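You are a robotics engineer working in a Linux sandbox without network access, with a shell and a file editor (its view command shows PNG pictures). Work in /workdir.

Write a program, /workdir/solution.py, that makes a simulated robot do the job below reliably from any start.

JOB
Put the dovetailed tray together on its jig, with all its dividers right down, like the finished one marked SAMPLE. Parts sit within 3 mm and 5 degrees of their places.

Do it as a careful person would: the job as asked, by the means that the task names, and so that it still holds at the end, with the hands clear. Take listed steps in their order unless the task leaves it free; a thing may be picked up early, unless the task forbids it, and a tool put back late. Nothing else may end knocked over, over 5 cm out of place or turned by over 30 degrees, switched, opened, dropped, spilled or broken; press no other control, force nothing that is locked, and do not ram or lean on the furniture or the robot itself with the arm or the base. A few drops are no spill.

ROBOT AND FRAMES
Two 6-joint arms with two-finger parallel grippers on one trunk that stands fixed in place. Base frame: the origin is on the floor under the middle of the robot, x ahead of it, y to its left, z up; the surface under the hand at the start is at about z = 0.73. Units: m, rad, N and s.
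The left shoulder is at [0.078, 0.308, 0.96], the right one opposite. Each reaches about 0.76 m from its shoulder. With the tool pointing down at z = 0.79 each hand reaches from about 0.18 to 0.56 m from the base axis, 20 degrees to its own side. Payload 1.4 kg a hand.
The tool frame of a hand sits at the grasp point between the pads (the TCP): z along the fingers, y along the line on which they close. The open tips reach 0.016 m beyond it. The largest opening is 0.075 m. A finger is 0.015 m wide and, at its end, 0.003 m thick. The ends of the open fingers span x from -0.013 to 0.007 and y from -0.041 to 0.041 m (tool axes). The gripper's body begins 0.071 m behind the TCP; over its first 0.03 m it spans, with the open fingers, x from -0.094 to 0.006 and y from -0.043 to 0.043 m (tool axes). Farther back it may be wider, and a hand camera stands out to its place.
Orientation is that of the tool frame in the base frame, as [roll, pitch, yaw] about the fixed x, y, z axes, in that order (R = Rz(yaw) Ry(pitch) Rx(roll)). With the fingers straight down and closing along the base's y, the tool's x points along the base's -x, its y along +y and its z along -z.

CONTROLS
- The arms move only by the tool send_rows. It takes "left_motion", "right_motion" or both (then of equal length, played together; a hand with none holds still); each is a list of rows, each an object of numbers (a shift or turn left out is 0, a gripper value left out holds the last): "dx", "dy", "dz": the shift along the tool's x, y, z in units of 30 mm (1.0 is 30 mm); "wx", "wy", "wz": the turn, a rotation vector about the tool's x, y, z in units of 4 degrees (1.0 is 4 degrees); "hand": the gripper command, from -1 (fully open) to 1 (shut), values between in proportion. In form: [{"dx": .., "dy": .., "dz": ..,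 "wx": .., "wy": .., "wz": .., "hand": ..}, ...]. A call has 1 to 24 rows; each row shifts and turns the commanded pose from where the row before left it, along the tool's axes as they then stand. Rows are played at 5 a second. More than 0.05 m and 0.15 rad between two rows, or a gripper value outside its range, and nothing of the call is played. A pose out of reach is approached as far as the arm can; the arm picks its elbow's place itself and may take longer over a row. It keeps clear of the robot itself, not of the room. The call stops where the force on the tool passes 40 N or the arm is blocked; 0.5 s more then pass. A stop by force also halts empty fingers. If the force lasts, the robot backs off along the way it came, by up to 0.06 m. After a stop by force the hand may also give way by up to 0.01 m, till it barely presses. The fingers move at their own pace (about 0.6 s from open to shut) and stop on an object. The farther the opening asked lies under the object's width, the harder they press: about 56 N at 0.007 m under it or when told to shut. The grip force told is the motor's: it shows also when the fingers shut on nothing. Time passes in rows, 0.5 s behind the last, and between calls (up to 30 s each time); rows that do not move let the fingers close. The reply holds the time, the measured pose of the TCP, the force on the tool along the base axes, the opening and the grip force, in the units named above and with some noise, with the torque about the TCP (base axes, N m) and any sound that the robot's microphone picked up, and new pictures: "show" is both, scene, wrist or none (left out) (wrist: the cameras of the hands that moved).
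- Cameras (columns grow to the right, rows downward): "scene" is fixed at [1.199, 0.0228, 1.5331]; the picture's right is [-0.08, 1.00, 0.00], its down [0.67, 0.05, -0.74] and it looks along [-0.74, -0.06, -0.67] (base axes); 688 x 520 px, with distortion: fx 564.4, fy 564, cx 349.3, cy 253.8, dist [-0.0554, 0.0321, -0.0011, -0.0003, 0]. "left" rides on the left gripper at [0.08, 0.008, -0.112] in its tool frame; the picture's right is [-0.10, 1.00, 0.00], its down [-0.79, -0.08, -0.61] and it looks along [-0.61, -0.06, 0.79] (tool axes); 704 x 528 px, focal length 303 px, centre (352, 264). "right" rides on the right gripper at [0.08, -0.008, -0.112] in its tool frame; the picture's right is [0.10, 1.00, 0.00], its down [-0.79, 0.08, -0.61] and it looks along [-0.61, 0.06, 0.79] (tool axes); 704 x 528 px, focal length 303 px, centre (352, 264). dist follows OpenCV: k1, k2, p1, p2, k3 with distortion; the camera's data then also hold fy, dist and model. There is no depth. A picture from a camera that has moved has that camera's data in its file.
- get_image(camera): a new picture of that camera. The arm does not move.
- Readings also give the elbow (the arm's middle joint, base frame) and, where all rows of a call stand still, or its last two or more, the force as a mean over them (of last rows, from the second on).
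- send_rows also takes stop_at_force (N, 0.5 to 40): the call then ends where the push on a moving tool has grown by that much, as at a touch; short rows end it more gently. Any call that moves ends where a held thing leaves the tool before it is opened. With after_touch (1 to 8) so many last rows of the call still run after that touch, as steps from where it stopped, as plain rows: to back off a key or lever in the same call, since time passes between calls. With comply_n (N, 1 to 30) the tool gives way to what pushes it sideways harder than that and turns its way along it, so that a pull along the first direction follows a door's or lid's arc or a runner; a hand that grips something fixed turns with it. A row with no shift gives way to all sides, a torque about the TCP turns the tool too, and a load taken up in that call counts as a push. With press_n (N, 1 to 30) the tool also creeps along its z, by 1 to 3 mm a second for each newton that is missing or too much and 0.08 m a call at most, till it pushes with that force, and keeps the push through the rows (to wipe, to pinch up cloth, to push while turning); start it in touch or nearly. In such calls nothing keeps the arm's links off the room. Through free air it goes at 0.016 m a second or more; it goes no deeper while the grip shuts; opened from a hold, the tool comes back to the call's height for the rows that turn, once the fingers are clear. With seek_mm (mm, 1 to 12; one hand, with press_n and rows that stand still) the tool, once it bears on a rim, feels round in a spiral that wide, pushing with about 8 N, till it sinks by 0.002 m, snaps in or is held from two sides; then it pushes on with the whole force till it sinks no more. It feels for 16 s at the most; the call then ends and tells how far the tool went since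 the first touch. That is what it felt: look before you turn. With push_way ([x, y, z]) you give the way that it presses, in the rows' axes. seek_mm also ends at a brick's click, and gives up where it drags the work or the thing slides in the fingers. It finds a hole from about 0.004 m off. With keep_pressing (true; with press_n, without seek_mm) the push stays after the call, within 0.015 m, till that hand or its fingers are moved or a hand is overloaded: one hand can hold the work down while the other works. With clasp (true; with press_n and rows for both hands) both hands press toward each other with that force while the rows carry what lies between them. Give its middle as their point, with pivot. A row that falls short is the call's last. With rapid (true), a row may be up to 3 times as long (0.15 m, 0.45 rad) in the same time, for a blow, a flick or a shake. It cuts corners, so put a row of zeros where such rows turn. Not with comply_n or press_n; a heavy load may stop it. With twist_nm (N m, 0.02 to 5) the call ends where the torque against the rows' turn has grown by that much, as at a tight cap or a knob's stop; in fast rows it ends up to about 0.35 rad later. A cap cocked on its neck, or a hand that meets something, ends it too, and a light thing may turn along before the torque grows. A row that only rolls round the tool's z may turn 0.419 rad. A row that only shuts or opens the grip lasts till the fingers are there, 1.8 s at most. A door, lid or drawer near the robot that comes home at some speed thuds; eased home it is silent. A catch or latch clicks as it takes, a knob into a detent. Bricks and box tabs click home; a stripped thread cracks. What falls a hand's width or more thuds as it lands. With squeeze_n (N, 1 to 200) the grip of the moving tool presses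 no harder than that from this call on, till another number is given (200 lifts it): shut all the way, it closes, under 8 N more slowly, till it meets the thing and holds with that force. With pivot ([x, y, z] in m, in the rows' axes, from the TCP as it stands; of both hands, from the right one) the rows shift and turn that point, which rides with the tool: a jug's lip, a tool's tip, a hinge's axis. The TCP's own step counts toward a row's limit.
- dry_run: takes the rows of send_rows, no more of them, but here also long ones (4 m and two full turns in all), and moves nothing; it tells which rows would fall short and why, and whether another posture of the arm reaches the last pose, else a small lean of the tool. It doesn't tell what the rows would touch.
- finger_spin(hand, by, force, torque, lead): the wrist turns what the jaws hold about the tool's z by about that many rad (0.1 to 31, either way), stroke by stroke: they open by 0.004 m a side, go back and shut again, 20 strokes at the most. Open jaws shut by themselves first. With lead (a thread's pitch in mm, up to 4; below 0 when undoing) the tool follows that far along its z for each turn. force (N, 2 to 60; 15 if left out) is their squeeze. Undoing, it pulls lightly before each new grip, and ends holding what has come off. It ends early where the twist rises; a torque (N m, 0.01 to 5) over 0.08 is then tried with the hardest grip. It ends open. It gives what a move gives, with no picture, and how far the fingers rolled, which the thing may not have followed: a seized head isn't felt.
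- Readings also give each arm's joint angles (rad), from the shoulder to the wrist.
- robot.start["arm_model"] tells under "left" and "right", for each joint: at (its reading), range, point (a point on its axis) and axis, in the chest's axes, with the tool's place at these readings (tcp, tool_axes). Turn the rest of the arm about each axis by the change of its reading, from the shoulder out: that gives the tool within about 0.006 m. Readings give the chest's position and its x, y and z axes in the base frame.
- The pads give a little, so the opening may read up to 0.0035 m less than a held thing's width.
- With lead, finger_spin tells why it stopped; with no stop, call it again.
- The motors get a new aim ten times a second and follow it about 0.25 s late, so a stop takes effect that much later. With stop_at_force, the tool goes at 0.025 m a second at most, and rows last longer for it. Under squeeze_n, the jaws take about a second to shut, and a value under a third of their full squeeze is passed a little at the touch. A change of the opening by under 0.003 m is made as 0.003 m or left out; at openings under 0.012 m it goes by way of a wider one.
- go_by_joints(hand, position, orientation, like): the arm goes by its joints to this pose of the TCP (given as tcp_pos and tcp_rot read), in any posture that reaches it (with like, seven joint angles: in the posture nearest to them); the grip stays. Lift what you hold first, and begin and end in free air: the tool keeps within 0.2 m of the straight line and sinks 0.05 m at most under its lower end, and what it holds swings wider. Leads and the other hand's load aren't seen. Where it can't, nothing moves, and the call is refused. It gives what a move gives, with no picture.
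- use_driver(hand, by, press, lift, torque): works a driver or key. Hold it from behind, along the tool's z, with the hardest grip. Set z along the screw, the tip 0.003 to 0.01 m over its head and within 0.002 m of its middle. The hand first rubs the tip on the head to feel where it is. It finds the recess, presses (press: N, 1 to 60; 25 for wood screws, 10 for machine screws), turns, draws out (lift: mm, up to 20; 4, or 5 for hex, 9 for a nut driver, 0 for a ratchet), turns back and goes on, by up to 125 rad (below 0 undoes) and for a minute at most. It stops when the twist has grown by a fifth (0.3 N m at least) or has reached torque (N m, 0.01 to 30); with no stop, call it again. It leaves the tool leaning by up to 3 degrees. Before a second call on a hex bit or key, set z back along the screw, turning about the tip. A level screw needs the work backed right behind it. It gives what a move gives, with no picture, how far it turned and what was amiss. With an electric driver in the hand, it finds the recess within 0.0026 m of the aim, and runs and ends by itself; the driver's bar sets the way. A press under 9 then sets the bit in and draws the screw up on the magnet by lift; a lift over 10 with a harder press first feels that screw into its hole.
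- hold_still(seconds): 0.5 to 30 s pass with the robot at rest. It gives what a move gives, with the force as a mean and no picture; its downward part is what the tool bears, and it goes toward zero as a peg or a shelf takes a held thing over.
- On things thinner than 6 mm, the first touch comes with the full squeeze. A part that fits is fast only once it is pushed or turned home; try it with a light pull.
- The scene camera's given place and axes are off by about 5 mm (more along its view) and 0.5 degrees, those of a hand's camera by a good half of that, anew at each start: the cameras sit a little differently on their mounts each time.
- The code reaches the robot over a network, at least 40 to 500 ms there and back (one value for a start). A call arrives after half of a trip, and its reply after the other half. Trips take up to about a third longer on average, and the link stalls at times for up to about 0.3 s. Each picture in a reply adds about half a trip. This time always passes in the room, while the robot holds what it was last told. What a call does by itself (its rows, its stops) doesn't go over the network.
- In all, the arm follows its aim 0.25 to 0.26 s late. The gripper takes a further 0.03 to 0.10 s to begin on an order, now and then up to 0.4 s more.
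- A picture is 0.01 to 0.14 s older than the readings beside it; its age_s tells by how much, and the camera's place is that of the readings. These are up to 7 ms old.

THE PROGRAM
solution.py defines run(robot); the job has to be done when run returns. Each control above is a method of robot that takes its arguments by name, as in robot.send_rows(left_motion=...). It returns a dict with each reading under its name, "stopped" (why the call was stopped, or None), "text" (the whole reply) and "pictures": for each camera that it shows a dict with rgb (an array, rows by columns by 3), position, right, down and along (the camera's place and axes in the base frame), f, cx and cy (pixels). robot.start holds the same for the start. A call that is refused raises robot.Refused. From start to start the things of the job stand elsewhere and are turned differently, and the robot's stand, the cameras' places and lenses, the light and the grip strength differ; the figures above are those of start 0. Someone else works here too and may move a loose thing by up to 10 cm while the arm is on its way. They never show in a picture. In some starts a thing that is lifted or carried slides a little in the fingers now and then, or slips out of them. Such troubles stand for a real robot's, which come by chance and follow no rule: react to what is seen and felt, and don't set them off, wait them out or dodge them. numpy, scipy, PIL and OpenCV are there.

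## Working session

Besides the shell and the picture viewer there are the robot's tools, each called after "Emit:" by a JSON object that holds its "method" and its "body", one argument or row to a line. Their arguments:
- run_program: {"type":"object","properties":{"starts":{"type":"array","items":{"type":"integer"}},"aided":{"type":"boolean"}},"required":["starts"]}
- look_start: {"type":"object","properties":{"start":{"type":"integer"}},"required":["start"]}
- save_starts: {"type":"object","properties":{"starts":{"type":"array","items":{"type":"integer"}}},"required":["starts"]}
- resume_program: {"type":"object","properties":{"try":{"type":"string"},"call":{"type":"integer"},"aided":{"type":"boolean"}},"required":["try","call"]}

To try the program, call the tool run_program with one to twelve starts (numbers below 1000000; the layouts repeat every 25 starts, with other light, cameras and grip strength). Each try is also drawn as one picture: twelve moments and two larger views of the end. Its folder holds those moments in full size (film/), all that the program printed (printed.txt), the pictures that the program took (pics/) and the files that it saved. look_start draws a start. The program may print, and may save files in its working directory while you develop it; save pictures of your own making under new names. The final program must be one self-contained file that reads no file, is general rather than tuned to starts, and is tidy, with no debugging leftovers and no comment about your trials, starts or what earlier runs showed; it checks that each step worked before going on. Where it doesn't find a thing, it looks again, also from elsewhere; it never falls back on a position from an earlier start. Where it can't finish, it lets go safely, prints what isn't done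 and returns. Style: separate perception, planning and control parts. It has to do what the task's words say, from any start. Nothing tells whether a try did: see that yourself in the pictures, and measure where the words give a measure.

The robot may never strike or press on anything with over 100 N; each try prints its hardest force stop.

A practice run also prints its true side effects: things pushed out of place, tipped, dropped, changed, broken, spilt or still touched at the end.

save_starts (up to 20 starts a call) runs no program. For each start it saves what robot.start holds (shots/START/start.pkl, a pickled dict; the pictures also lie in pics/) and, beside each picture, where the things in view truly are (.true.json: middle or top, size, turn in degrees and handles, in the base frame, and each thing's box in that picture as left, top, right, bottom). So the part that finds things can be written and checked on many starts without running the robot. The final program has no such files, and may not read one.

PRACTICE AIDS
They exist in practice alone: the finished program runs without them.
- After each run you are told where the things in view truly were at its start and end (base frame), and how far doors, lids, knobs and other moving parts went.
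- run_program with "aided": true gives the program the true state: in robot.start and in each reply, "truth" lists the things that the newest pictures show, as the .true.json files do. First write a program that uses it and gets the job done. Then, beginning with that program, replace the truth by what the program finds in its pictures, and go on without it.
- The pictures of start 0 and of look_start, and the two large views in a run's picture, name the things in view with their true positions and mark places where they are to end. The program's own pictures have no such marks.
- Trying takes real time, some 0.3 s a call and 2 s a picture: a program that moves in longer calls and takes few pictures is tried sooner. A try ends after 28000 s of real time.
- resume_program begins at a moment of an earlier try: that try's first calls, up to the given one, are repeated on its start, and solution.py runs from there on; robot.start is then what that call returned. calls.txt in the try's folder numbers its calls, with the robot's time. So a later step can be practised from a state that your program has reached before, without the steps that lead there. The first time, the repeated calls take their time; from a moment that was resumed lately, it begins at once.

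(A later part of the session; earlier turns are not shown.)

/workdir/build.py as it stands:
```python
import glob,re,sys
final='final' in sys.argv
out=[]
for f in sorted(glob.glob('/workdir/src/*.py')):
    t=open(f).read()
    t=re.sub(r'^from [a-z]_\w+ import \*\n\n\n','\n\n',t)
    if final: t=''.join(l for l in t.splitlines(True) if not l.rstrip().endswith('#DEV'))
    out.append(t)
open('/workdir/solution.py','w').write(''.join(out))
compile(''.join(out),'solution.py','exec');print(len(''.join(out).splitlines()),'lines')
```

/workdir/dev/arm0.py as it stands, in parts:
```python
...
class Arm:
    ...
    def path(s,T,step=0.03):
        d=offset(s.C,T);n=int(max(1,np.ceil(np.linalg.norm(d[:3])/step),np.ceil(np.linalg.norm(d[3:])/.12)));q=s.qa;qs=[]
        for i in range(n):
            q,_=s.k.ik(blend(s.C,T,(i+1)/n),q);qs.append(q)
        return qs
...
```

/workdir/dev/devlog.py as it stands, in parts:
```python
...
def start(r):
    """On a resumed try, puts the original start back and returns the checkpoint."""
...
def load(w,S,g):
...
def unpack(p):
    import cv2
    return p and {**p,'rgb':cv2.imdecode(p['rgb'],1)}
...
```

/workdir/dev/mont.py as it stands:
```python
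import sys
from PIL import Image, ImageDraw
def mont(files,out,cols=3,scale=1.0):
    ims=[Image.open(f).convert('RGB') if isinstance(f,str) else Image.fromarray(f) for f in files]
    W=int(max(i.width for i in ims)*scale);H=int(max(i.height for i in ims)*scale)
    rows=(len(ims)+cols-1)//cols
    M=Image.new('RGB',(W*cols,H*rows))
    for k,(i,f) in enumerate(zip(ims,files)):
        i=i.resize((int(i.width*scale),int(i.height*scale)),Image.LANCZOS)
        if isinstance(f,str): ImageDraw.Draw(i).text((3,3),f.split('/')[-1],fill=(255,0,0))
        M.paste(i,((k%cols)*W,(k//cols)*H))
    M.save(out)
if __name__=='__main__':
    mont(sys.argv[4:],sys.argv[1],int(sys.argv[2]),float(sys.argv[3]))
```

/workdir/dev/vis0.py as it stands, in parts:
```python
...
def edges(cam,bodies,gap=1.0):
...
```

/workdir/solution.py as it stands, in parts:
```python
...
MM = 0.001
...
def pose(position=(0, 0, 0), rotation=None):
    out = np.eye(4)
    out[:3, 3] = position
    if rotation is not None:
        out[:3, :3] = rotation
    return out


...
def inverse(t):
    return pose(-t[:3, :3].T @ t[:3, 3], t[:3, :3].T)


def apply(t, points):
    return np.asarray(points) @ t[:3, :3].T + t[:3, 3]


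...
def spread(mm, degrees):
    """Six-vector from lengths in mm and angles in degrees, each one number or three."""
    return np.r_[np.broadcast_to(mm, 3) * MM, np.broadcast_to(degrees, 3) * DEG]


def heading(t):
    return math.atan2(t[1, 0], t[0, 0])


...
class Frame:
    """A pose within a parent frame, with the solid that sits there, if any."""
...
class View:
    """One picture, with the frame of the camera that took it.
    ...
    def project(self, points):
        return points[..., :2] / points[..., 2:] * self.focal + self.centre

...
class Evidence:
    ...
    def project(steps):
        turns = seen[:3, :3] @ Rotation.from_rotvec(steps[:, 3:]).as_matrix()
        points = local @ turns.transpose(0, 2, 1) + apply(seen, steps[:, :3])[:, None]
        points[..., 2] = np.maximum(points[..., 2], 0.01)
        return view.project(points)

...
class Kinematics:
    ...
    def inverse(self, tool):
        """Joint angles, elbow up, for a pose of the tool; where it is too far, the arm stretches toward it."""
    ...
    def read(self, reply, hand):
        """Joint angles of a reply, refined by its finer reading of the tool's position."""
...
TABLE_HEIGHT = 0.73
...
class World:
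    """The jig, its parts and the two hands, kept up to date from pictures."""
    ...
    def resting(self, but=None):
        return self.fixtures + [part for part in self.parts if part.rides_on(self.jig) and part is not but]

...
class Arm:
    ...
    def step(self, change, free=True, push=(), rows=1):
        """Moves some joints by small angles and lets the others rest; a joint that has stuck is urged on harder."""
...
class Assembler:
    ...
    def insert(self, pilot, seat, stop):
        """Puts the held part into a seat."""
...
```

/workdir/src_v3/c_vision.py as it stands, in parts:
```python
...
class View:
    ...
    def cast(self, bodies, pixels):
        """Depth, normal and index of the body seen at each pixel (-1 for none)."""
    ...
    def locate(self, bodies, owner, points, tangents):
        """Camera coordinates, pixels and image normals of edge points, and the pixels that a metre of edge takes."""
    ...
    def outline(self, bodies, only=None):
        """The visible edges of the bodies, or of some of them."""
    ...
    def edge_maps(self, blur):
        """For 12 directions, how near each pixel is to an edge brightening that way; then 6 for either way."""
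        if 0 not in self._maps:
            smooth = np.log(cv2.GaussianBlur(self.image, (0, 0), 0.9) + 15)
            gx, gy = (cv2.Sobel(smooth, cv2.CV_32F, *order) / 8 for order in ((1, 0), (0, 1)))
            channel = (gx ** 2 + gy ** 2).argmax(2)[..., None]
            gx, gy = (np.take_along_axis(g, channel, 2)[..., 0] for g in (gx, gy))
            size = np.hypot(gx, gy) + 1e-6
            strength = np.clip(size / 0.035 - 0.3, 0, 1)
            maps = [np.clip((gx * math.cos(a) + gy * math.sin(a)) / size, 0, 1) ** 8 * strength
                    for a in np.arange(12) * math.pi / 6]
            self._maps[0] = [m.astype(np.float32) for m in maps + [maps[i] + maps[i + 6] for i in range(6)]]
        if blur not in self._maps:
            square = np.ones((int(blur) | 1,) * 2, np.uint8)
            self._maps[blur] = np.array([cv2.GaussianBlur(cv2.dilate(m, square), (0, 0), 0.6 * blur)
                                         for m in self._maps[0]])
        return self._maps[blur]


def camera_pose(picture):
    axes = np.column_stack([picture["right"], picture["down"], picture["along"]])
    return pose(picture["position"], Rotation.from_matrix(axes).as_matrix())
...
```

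View /workdir/runs/017_start208/film.png

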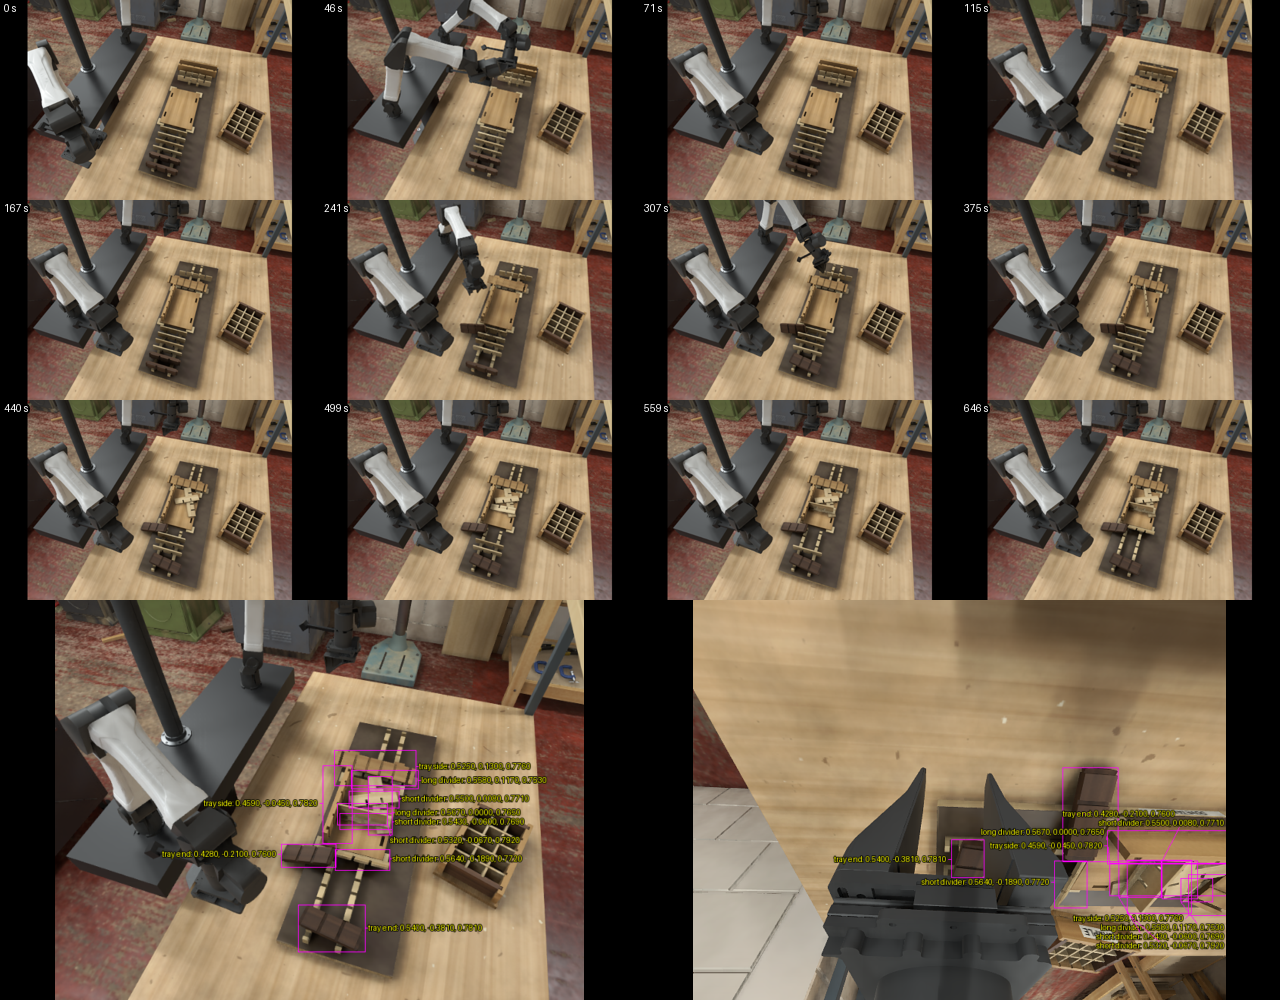

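```bash
cd /workdir && cat > dev/d1.py <<'E'
import sys,pickle,glob,cv2,numpy as np
sys.path.insert(0,'/workdir/dev');sys.path.insert(0,'/workdir')
import solution as S,devlog as dev
from mont import mont
ims=[]
for f in sorted(glob.glob('/workdir/runs/017*/drop_*.pkl'))[int(sys.argv[1]):int(sys.argv[2])]:
    D=pickle.load(open(f,'rb'));st=pickle.load(open(f.rsplit('/',1)[0]+'/start.pkl','rb'));w=S.World(st);dev.load(w,D['state0'],vars(S))
    a,b=[S.View(dev.unpack(D[k]),w.scene_camera) for k in ('before','after')]
    c=a.project(S.apply(S.inverse(w.scene_camera.world),D['last'][:3,3]*(1,1,0)+(0,0,.77))).astype(int);c=np.clip(c,[90,66],[688-90,520-66])
    cut=lambda im:cv2.resize(im[c[1]-66:c[1]+66,c[0]-88:c[0]+88],None,fx=2,fy=2,interpolation=cv2.INTER_CUBIC)
    d=np.abs(np.log(a.image+15)-np.log(b.image+15)).max(2)
    print(f[-25:],np.percentile(d,[50,90,99]).round(3),len(D['shots']))
    ims+=[cut(b.rgb),cut(np.repeat(np.clip(d*600,0,255).astype('uint8')[...,None],3,2))]+[cv2.resize(dev.unpack(s[1])['rgb'],(352,264),interpolation=cv2.INTER_AREA) for s in (D['shots']*2)[:2]]
mont(ims,'/workdir/pics/a.png',4)
E
python build.py; python dev/d1.py 0 6; cp pics/a.png pics/b.png; python dev/d1.py 11 17
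```

```text
1937 lines
s/017_start202/drop_6.pkl [0.02  0.056 0.191] 2
s/017_start202/drop_7.pkl [0.02  0.057 0.274] 2
s/017_start208/drop_0.pkl [0.009 0.027 0.344] 2
s/017_start208/drop_1.pkl [0.01  0.029 0.365] 2
s/017_start208/drop_2.pkl [0.01  0.037 0.715] 2
s/017_start208/drop_3.pkl [0.01  0.039 0.442] 2
s/017_start212/drop_4.pkl [0.015 0.042 0.127] 2
s/017_start212/drop_5.pkl [0.016 0.047 0.421] 2
s/017_start212/drop_6.pkl [0.017 0.061 0.518] 2
s/017_start212/drop_7.pkl [0.018 0.065 0.607] 2
s/017_start212/drop_8.pkl [0.017 0.059 0.567] 2
s/017_start212/drop_9.pkl [0.017 0.072 0.682] 2
```

View /workdir/pics/b.png

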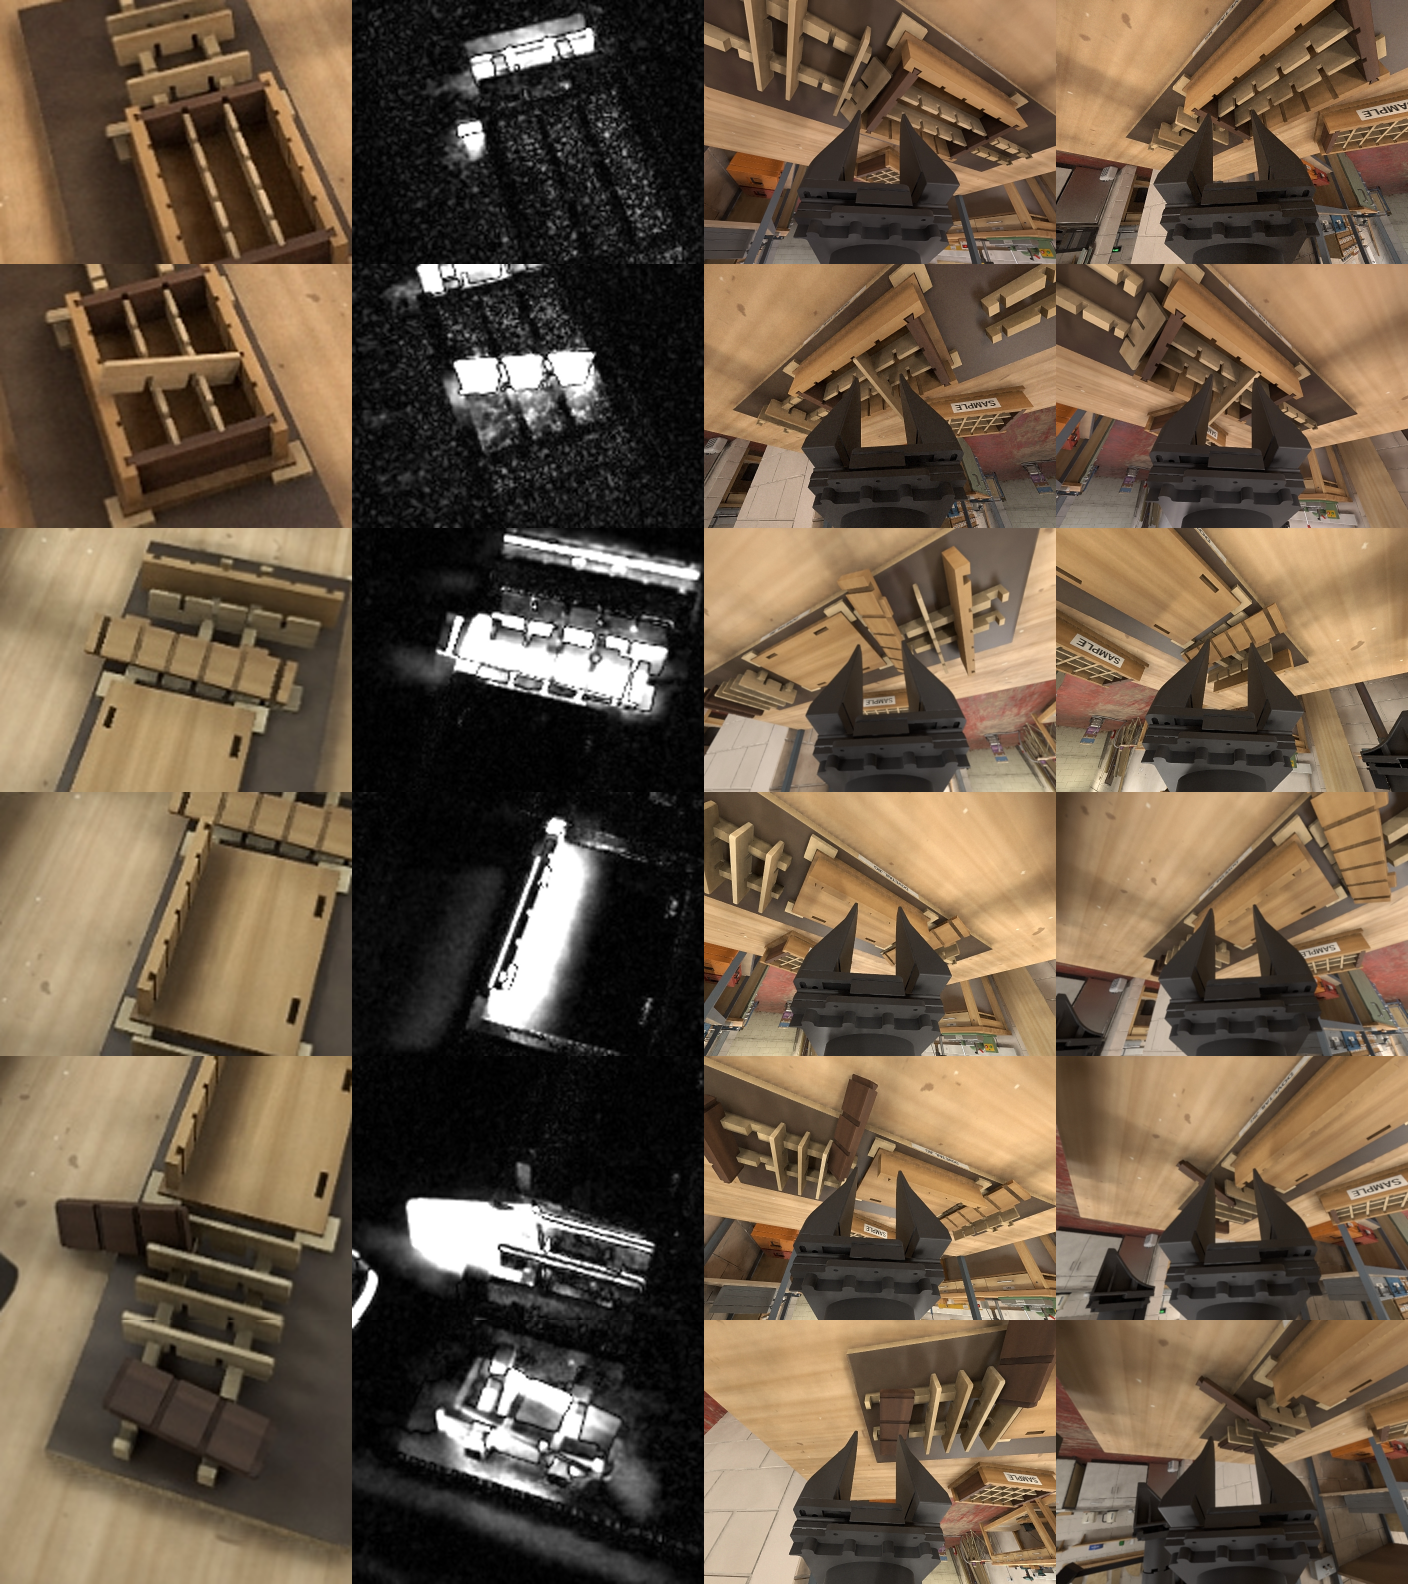

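View /workdir/pics/a.png

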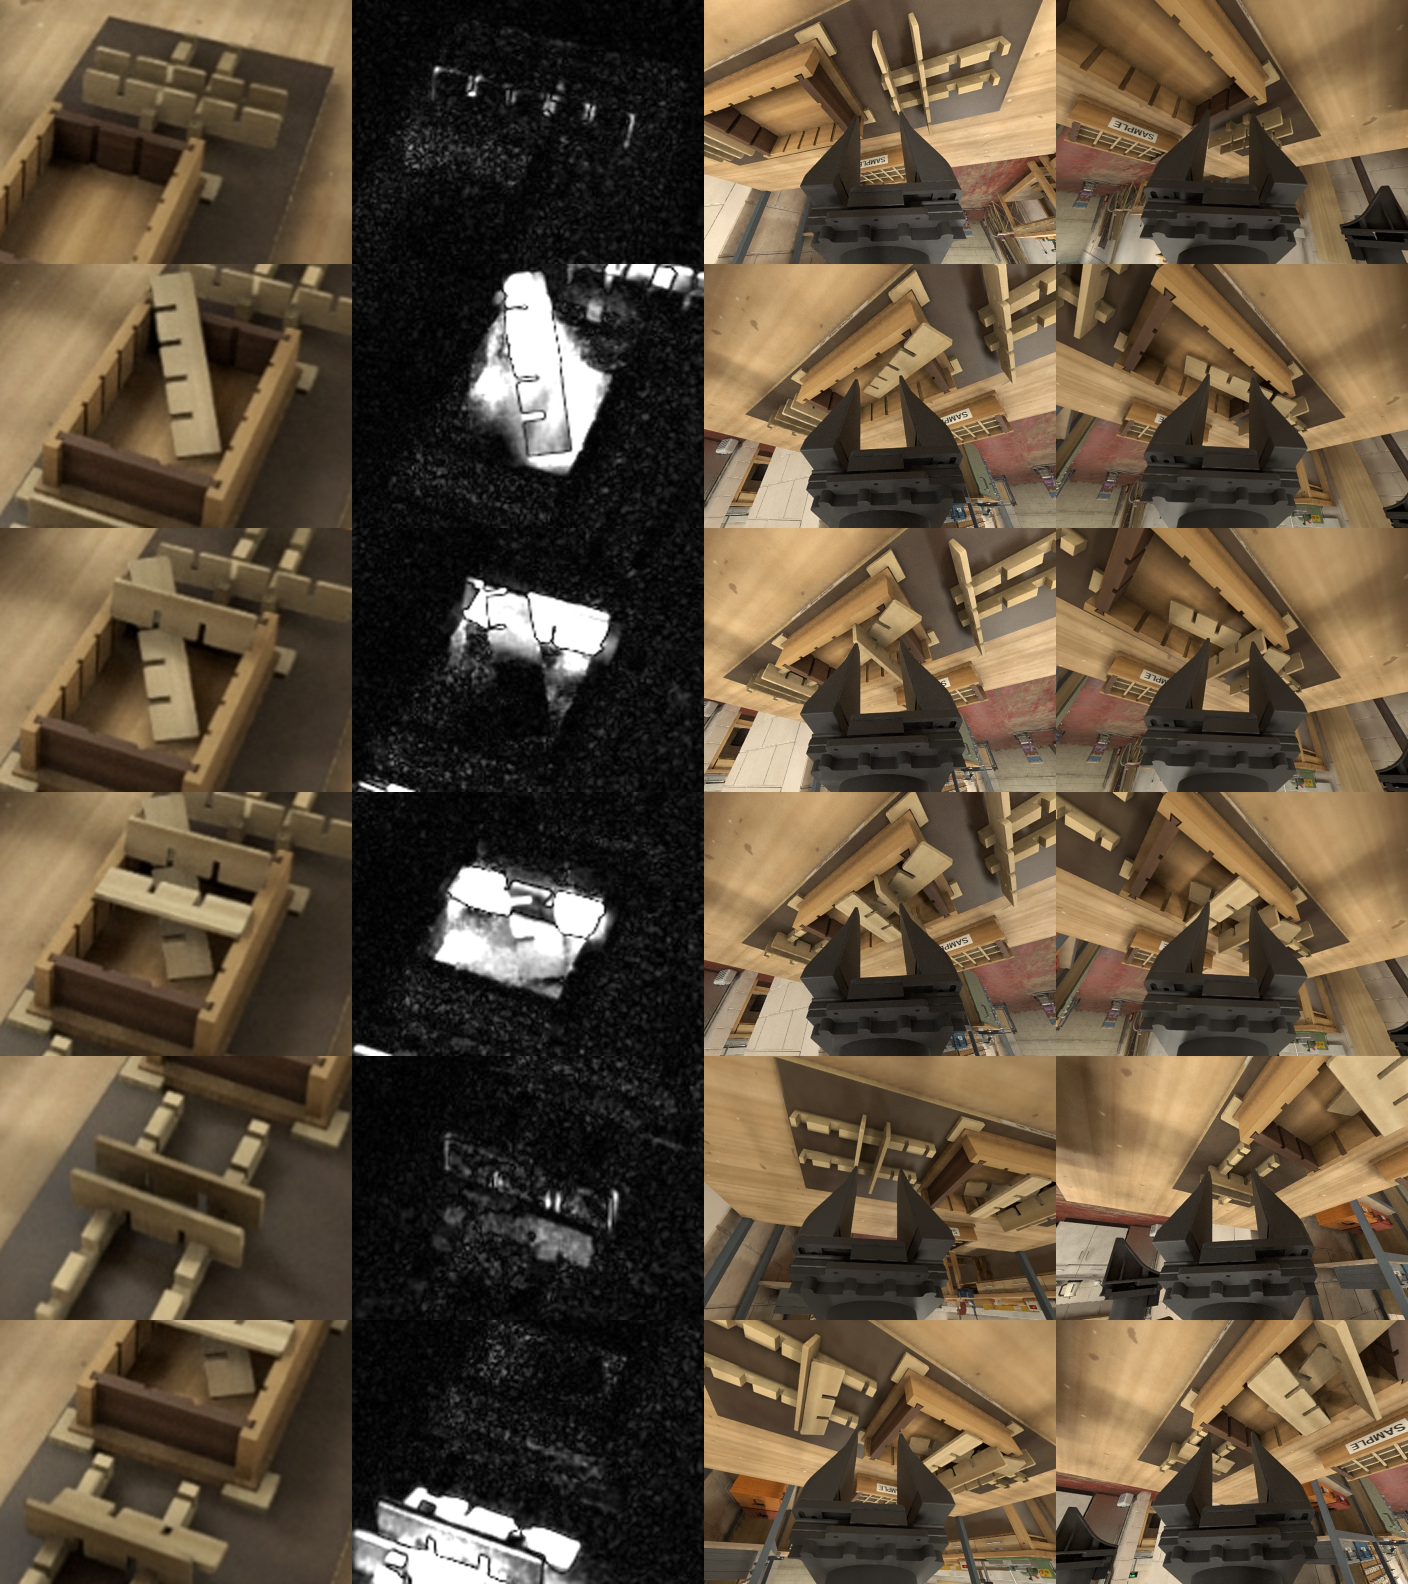

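```bash
cd /workdir && python - <<'E'
def sub(f,a,b):
    t=open(f).read();assert t.count(a)==1,(f,a,t.count(a));open(f,'w').write(t.replace(a,b))
f='src/c_vision.py'
sub(f,'''        if blur not in self._maps:
            square = np.ones((int(blur) | 1,) * 2, np.uint8)
            self._maps[blur] = np.array([cv2.GaussianBlur(cv2.dilate(m, square), (0, 0), 0.6 * blur)
                                         for m in self._maps[0]])
        return self._maps[blur]
''','''        if blur not in self._maps:
            self._maps[blur] = widened(self._maps[0], blur)
        return self._maps[blur]


def widened(maps, blur):
    square = np.ones((int(blur) | 1,) * 2, np.uint8)
    return np.array([cv2.GaussianBlur(cv2.dilate(m, square), (0, 0), 0.6 * blur) for m in maps])
''')
open(f,'a').write('''

class Clues:
    """The edges in a picture that the known bodies don't account for, as a sign of where a lost plank lies."""

    COARSE = 4  # pixels to a cell of the depth map

    def __init__(self, view, bodies, near):
        self.view, self.to_camera = view, inverse(view.camera.world).astype(np.float32)
        self.scale = view.focal[0] / np.linalg.norm(apply(self.to_camera, near))
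        cells = np.mgrid[:view.size[1]:self.COARSE, :view.size[0]:self.COARSE][::-1] + self.COARSE / 2
        self.depth = view.cast(bodies, cells.reshape(2, -1).T)[0].reshape(cells.shape[1:])
        known = view.outline(bodies, bodies)
        _, pixels, normal, _ = view.locate(bodies, known.owner, known.points, known.tangents)
        self.maps = np.array(view.edge_maps(0)[12:])
        stroke = normal[:, ::-1] * (1, -1) * view.spacing * 0.6
        for layer, image in enumerate(self.maps):
            alike = np.abs(normal @ (math.cos(layer * math.pi / 6), math.sin(layer * math.pi / 6))) > 0.75
            lines = np.stack([pixels - stroke, pixels + stroke], 1)[alike].round().astype(np.int32)
            cv2.polylines(image, lines, False, 0, 4)
        self._merits = {}

    def merits(self, blur):
        """For 6 directions, how much nearer than by chance each pixel is to a stray edge; `blur` is a length."""
        if blur not in self._merits:
            maps = widened(self.maps, max(1.5, blur * self.scale))
            chance = np.array([cv2.blur(m, (int(60 * MM * self.scale),) * 2) for m in maps])
            self._merits[blur] = maps - 0.5 * chance - 0.1
        return self._merits[blur]

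    def score(self, centres, rotations, half, blur):
        """How well the visible edges of boxes with these half sizes fall on stray edges."""
        turns = self.to_camera[:3, :3] @ rotations
        centres = apply(self.to_camera, centres)
        eye = -np.einsum("nji,nj->ni", turns, centres)
        width, height = self.view.size
        focal, centre, total = self.view.focal.astype(np.float32), self.view.centre.astype(np.float32), 0
        for (along, across, count), face, edge in itertools.product(((0, 2, 7), (2, 0, 2)), (-1, 1), (-1, 1)):
            middle = centres + turns[..., 1] * (face * half[1]) + turns[..., across] * (edge * half[across])
            shares = np.linspace(-1, 1, 2 * count + 1, dtype=np.float32)[1::2]
            x, y, z = (middle[:, i] + np.outer(shares * half[along], turns[:, i, along]) for i in range(3))
            z = np.maximum(z, 0.01)
            u, v = x / z * focal[0] + centre[0], y / z * focal[1] + centre[1]
            layer = np.round(np.arctan2(u[0] - u[-1], v[-1] - v[0]) * (6 / math.pi)).astype(int) % 6
            seen = (u > 0) & (u < width - 1) & (v > 0) & (v < height - 1)
            seen &= (face * eye[:, 1] > half[1]) | (edge * eye[:, across] > half[across])
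            u, v = ((w * seen + 0.5).astype(int) for w in (u, v))
            seen &= z < self.depth[v // self.COARSE, u // self.COARSE] + blur + 2 * MM
            total = total + (self.merits(blur)[layer, v, u] * seen).sum(0)
        return total


def search_plank(clues, last, half, floor, keep=8):
    """Poses of a box's middle, near its last one and above a floor, that best account for stray edges."""
    rng, half = np.random.default_rng(0), half.astype(np.float32)

    def score(steps, blur):
        rotations = Rotation.from_euler("xyz", steps[:, 3:]).as_matrix().astype(np.float32)
        total = sum(clue.score(steps[:, :3].astype(np.float32), rotations, half, blur) for clue in clues)
        return np.where(steps[:, 2] - np.abs(rotations[:, 2]) @ half > floor - blur, total, -np.inf)

    def best(steps, scores, count, apart):
        order = np.argsort(-scores)[:20 * count]
        cells = np.round(steps[order] / (apart * np.r_[1, 1, 1, 1 / half[2], 1 / half[0], 1 / half[0]]))
        return steps[order[np.sort(np.unique(cells, axis=0, return_index=True)[1])[:count]]]

    steps = rng.standard_t(4, (400000, 6)) * spread((35, 35, 0), (0, 9, 14))
    steps += np.r_[last[:2, 3], floor, 0, 0, heading(last)]
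    steps[:, 2:4] += rng.random((len(steps), 2)) * (125 * MM, math.pi)
    steps = best(steps, np.concatenate([score(chunk, 8 * MM) for chunk in np.array_split(steps, 40)]), 1500, 8 * MM)
    for blur, count in zip(np.repeat((6, 4, 2.5, 1.5), 3) * MM, np.geomspace(1000, 30, 12).astype(int)):
        jitter = rng.normal(size=(len(steps), 24, 6)) * 0.6 * blur * np.r_[2, 2, 1, 1 / half[2], 1 / half[0], 1 / half[0]]
        jitter *= rng.random(jitter.shape) < 0.6
        jitter[:, 0] = 0
        trials = steps[:, None] + jitter
        scores = score(trials.reshape(-1, 6), blur).reshape(len(steps), -1)
        steps = best(trials[np.arange(len(steps)), scores.argmax(1)], scores.max(1), count, 8 * MM)
    dev.say("    plank scores", score(steps[:keep], blur).round(1))  #DEV
    return [pose(step[:3], Rotation.from_euler("xyz", step[3:]).as_matrix()) for step in steps[:keep]]
''')
E
cat > dev/d2.py <<'E'
import sys,pickle,glob,cv2,numpy as np,time
sys.path.insert(0,'/workdir/dev');sys.path.insert(0,'/workdir')
import solution as S,devlog as dev
from solution import *
from mont import mont
dev.ON='print'
def load(f):
    D=pickle.load(open(f,'rb'));st=pickle.load(open(f.rsplit('/',1)[0]+'/start.pkl','rb'));w=S.World(st);views=[]
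    for name,pic,state in D['shots']:
        dev.load(w,state,vars(S));h=w.hands[name];cam=Frame(h.camera.world)
        views.append((View(dev.unpack(pic),cam),[Frame(s.world,None,s.shape) for s in h.solids]))
    views.append((View(dev.unpack(D['after']),w.scene_camera,3.0),[]))
    return D,w,w.parts[D['part']],views
def truth_err(w,D,part,centre):
    ts=[t for t in D['truth'] if t['name'].endswith(part.kind.name)];c=apply(inverse(w.jig.world),centre)
    t=min(ts,key=lambda t:np.linalg.norm(np.array(t['centre'])-D['jig']-c));return np.linalg.norm(np.array(t['centre'])-D['jig']-c)*1000,t
if __name__=='__main__':
  for f in sorted(glob.glob('/workdir/runs/017*/drop_*.pkl'))[int(sys.argv[1]):int(sys.argv[2])]:
    D,w,part,views=load(f);t=time.time();k=part.kind
    clues=[Clues(v,w.resting(but=part)+own,D['last'][:3,3]*(1,1,0)+(0,0,.78)) for v,own in views]
    P=search_plank(clues,D['last'],np.array([k.length,k.thickness,k.height])/2,TABLE_HEIGHT)
    print(f[-23:],k.name,f'{time.time()-t:.0f}s',[round(truth_err(w,D,part,p[:3,3])[0]) for p in P],truth_err(w,D,part,P[0][:3,3])[1]['tilt'],round(np.degrees(np.arccos(abs(P[0][2,2])))))
E
python build.py; export OMP_NUM_THREADS=1 OPENBLAS_NUM_THREADS=1; python dev/d2.py 0 9 > /tmp/a.txt & python dev/d2.py 9 17 > /tmp/b.txt; wait; cat /tmp/a.txt /tmp/b.txt
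```

```text
2019 lines
    plank scores [23.9 19.6 19.  17.9 17.8 17.  16.3 15.8]
017_start202/drop_6.pkl short divider 4s [272, 257, 259, 273, 246, 235, 248, 184] 54 32
    plank scores [24.9 24.7 23.9 23.6 23.1 22.5 22.4 22.2]
017_start202/drop_7.pkl short divider 4s [29, 29, 12, 11, 10, 10, 10, 7] 17 45
    plank scores [27.3 27.1 27.  24.  23.7 23.5 23.5 23.4]
017_start208/drop_0.pkl side 3s [3, 3, 4, 8, 5, 13, 4, 23] 121 56
    plank scores [18.1 14.4 13.4 13.3 12.7 11.3 11.2 11.1]
017_start208/drop_1.pkl side 3s [349, 6, 7, 4, 270, 394, 296, 75] 121 74
    plank scores [22.1 21.3 20.8 20.4 20.2 19.1 19.  18.4]
017_start208/drop_2.pkl end 3s [383, 3, 7, 8, 7, 7, 6, 365] 0 13
    plank scores [21.9 21.7 19.8 19.4 19.  18.9 18.5 18.4]
017_start208/drop_3.pkl end 3s [1, 2, 6, 3, 10, 2, 269, 9] 90 88
    plank scores [27.8 26.8 26.5 26.5 26.  25.6 24.9 24.8]
017_start208/drop_5.pkl long divider 3s [1, 1, 2, 1, 3, 3, 72, 78] 0 1
    plank scores [27.9 27.7 24.7 23.7 23.5 23.4 23.1 22.9]
017_start208/drop_6.pkl short divider 3s [3, 3, 3, 77, 89, 80, 91, 111] 90 89
    plank scores [35.6 35.4 32.5 29.4 28.7 28.5 28.2 27.8]
017_start208/drop_7.pkl short divider 3s [2, 1, 7, 4, 19, 7, 13, 11] 90 89
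    plank scores [29.4 29.1 27.8 26.6 25.7 24.9 24.7 24.6]
017_start208/drop_8.pkl short divider 3s [13, 3, 24, 15, 31, 13, 24, 13] 4 37
    plank scores [27.2 25.8 24.9 24.2 23.  22.8 22.8 22.5]
017_start208/drop_9.pkl short divider 3s [10, 24, 22, 24, 27, 27, 2, 3] 4 31
    plank scores [25.4 25.3 24.8 24.7 23.7 22.8 22.6 22.5]
017_start212/drop_4.pkl long divider 3s [1, 1, 1, 1, 1, 2, 6, 2] 0 2
    plank scores [33.4 33.1 32.4 31.5 31.5 31.1 31.  30.9]
017_start212/drop_5.pkl long divider 4s [2, 3, 1, 3, 2, 2, 3, 1] 98 78
    plank scores [21.9 19.6 19.4 19.4 19.2 18.6 18.2 17.8]
017_start212/drop_6.pkl short divider 3s [58, 135, 163, 65, 69, 169, 164, 142] 7 79
    plank scores [29.3 23.5 23.2 23.2 23.1 23.  22.6 22.4]
017_start212/drop_7.pkl short divider 3s [4, 3, 27, 9, 9, 21, 26, 8] 90 90
    plank scores [28.7 27.9 27.8 27.3 27.1 26.2 25.5 24.2]
017_start212/drop_8.pkl short divider 3s [2, 1, 3, 3, 2, 1, 2, 1] 0 4
    plank scores [33.1 30.5 29.5 27.6 27.1 27.  26.9 26.2]
017_start212/drop_9.pkl short divider 3s [1, 3, 3, 2, 3, 13, 3, 3] 68 67
```

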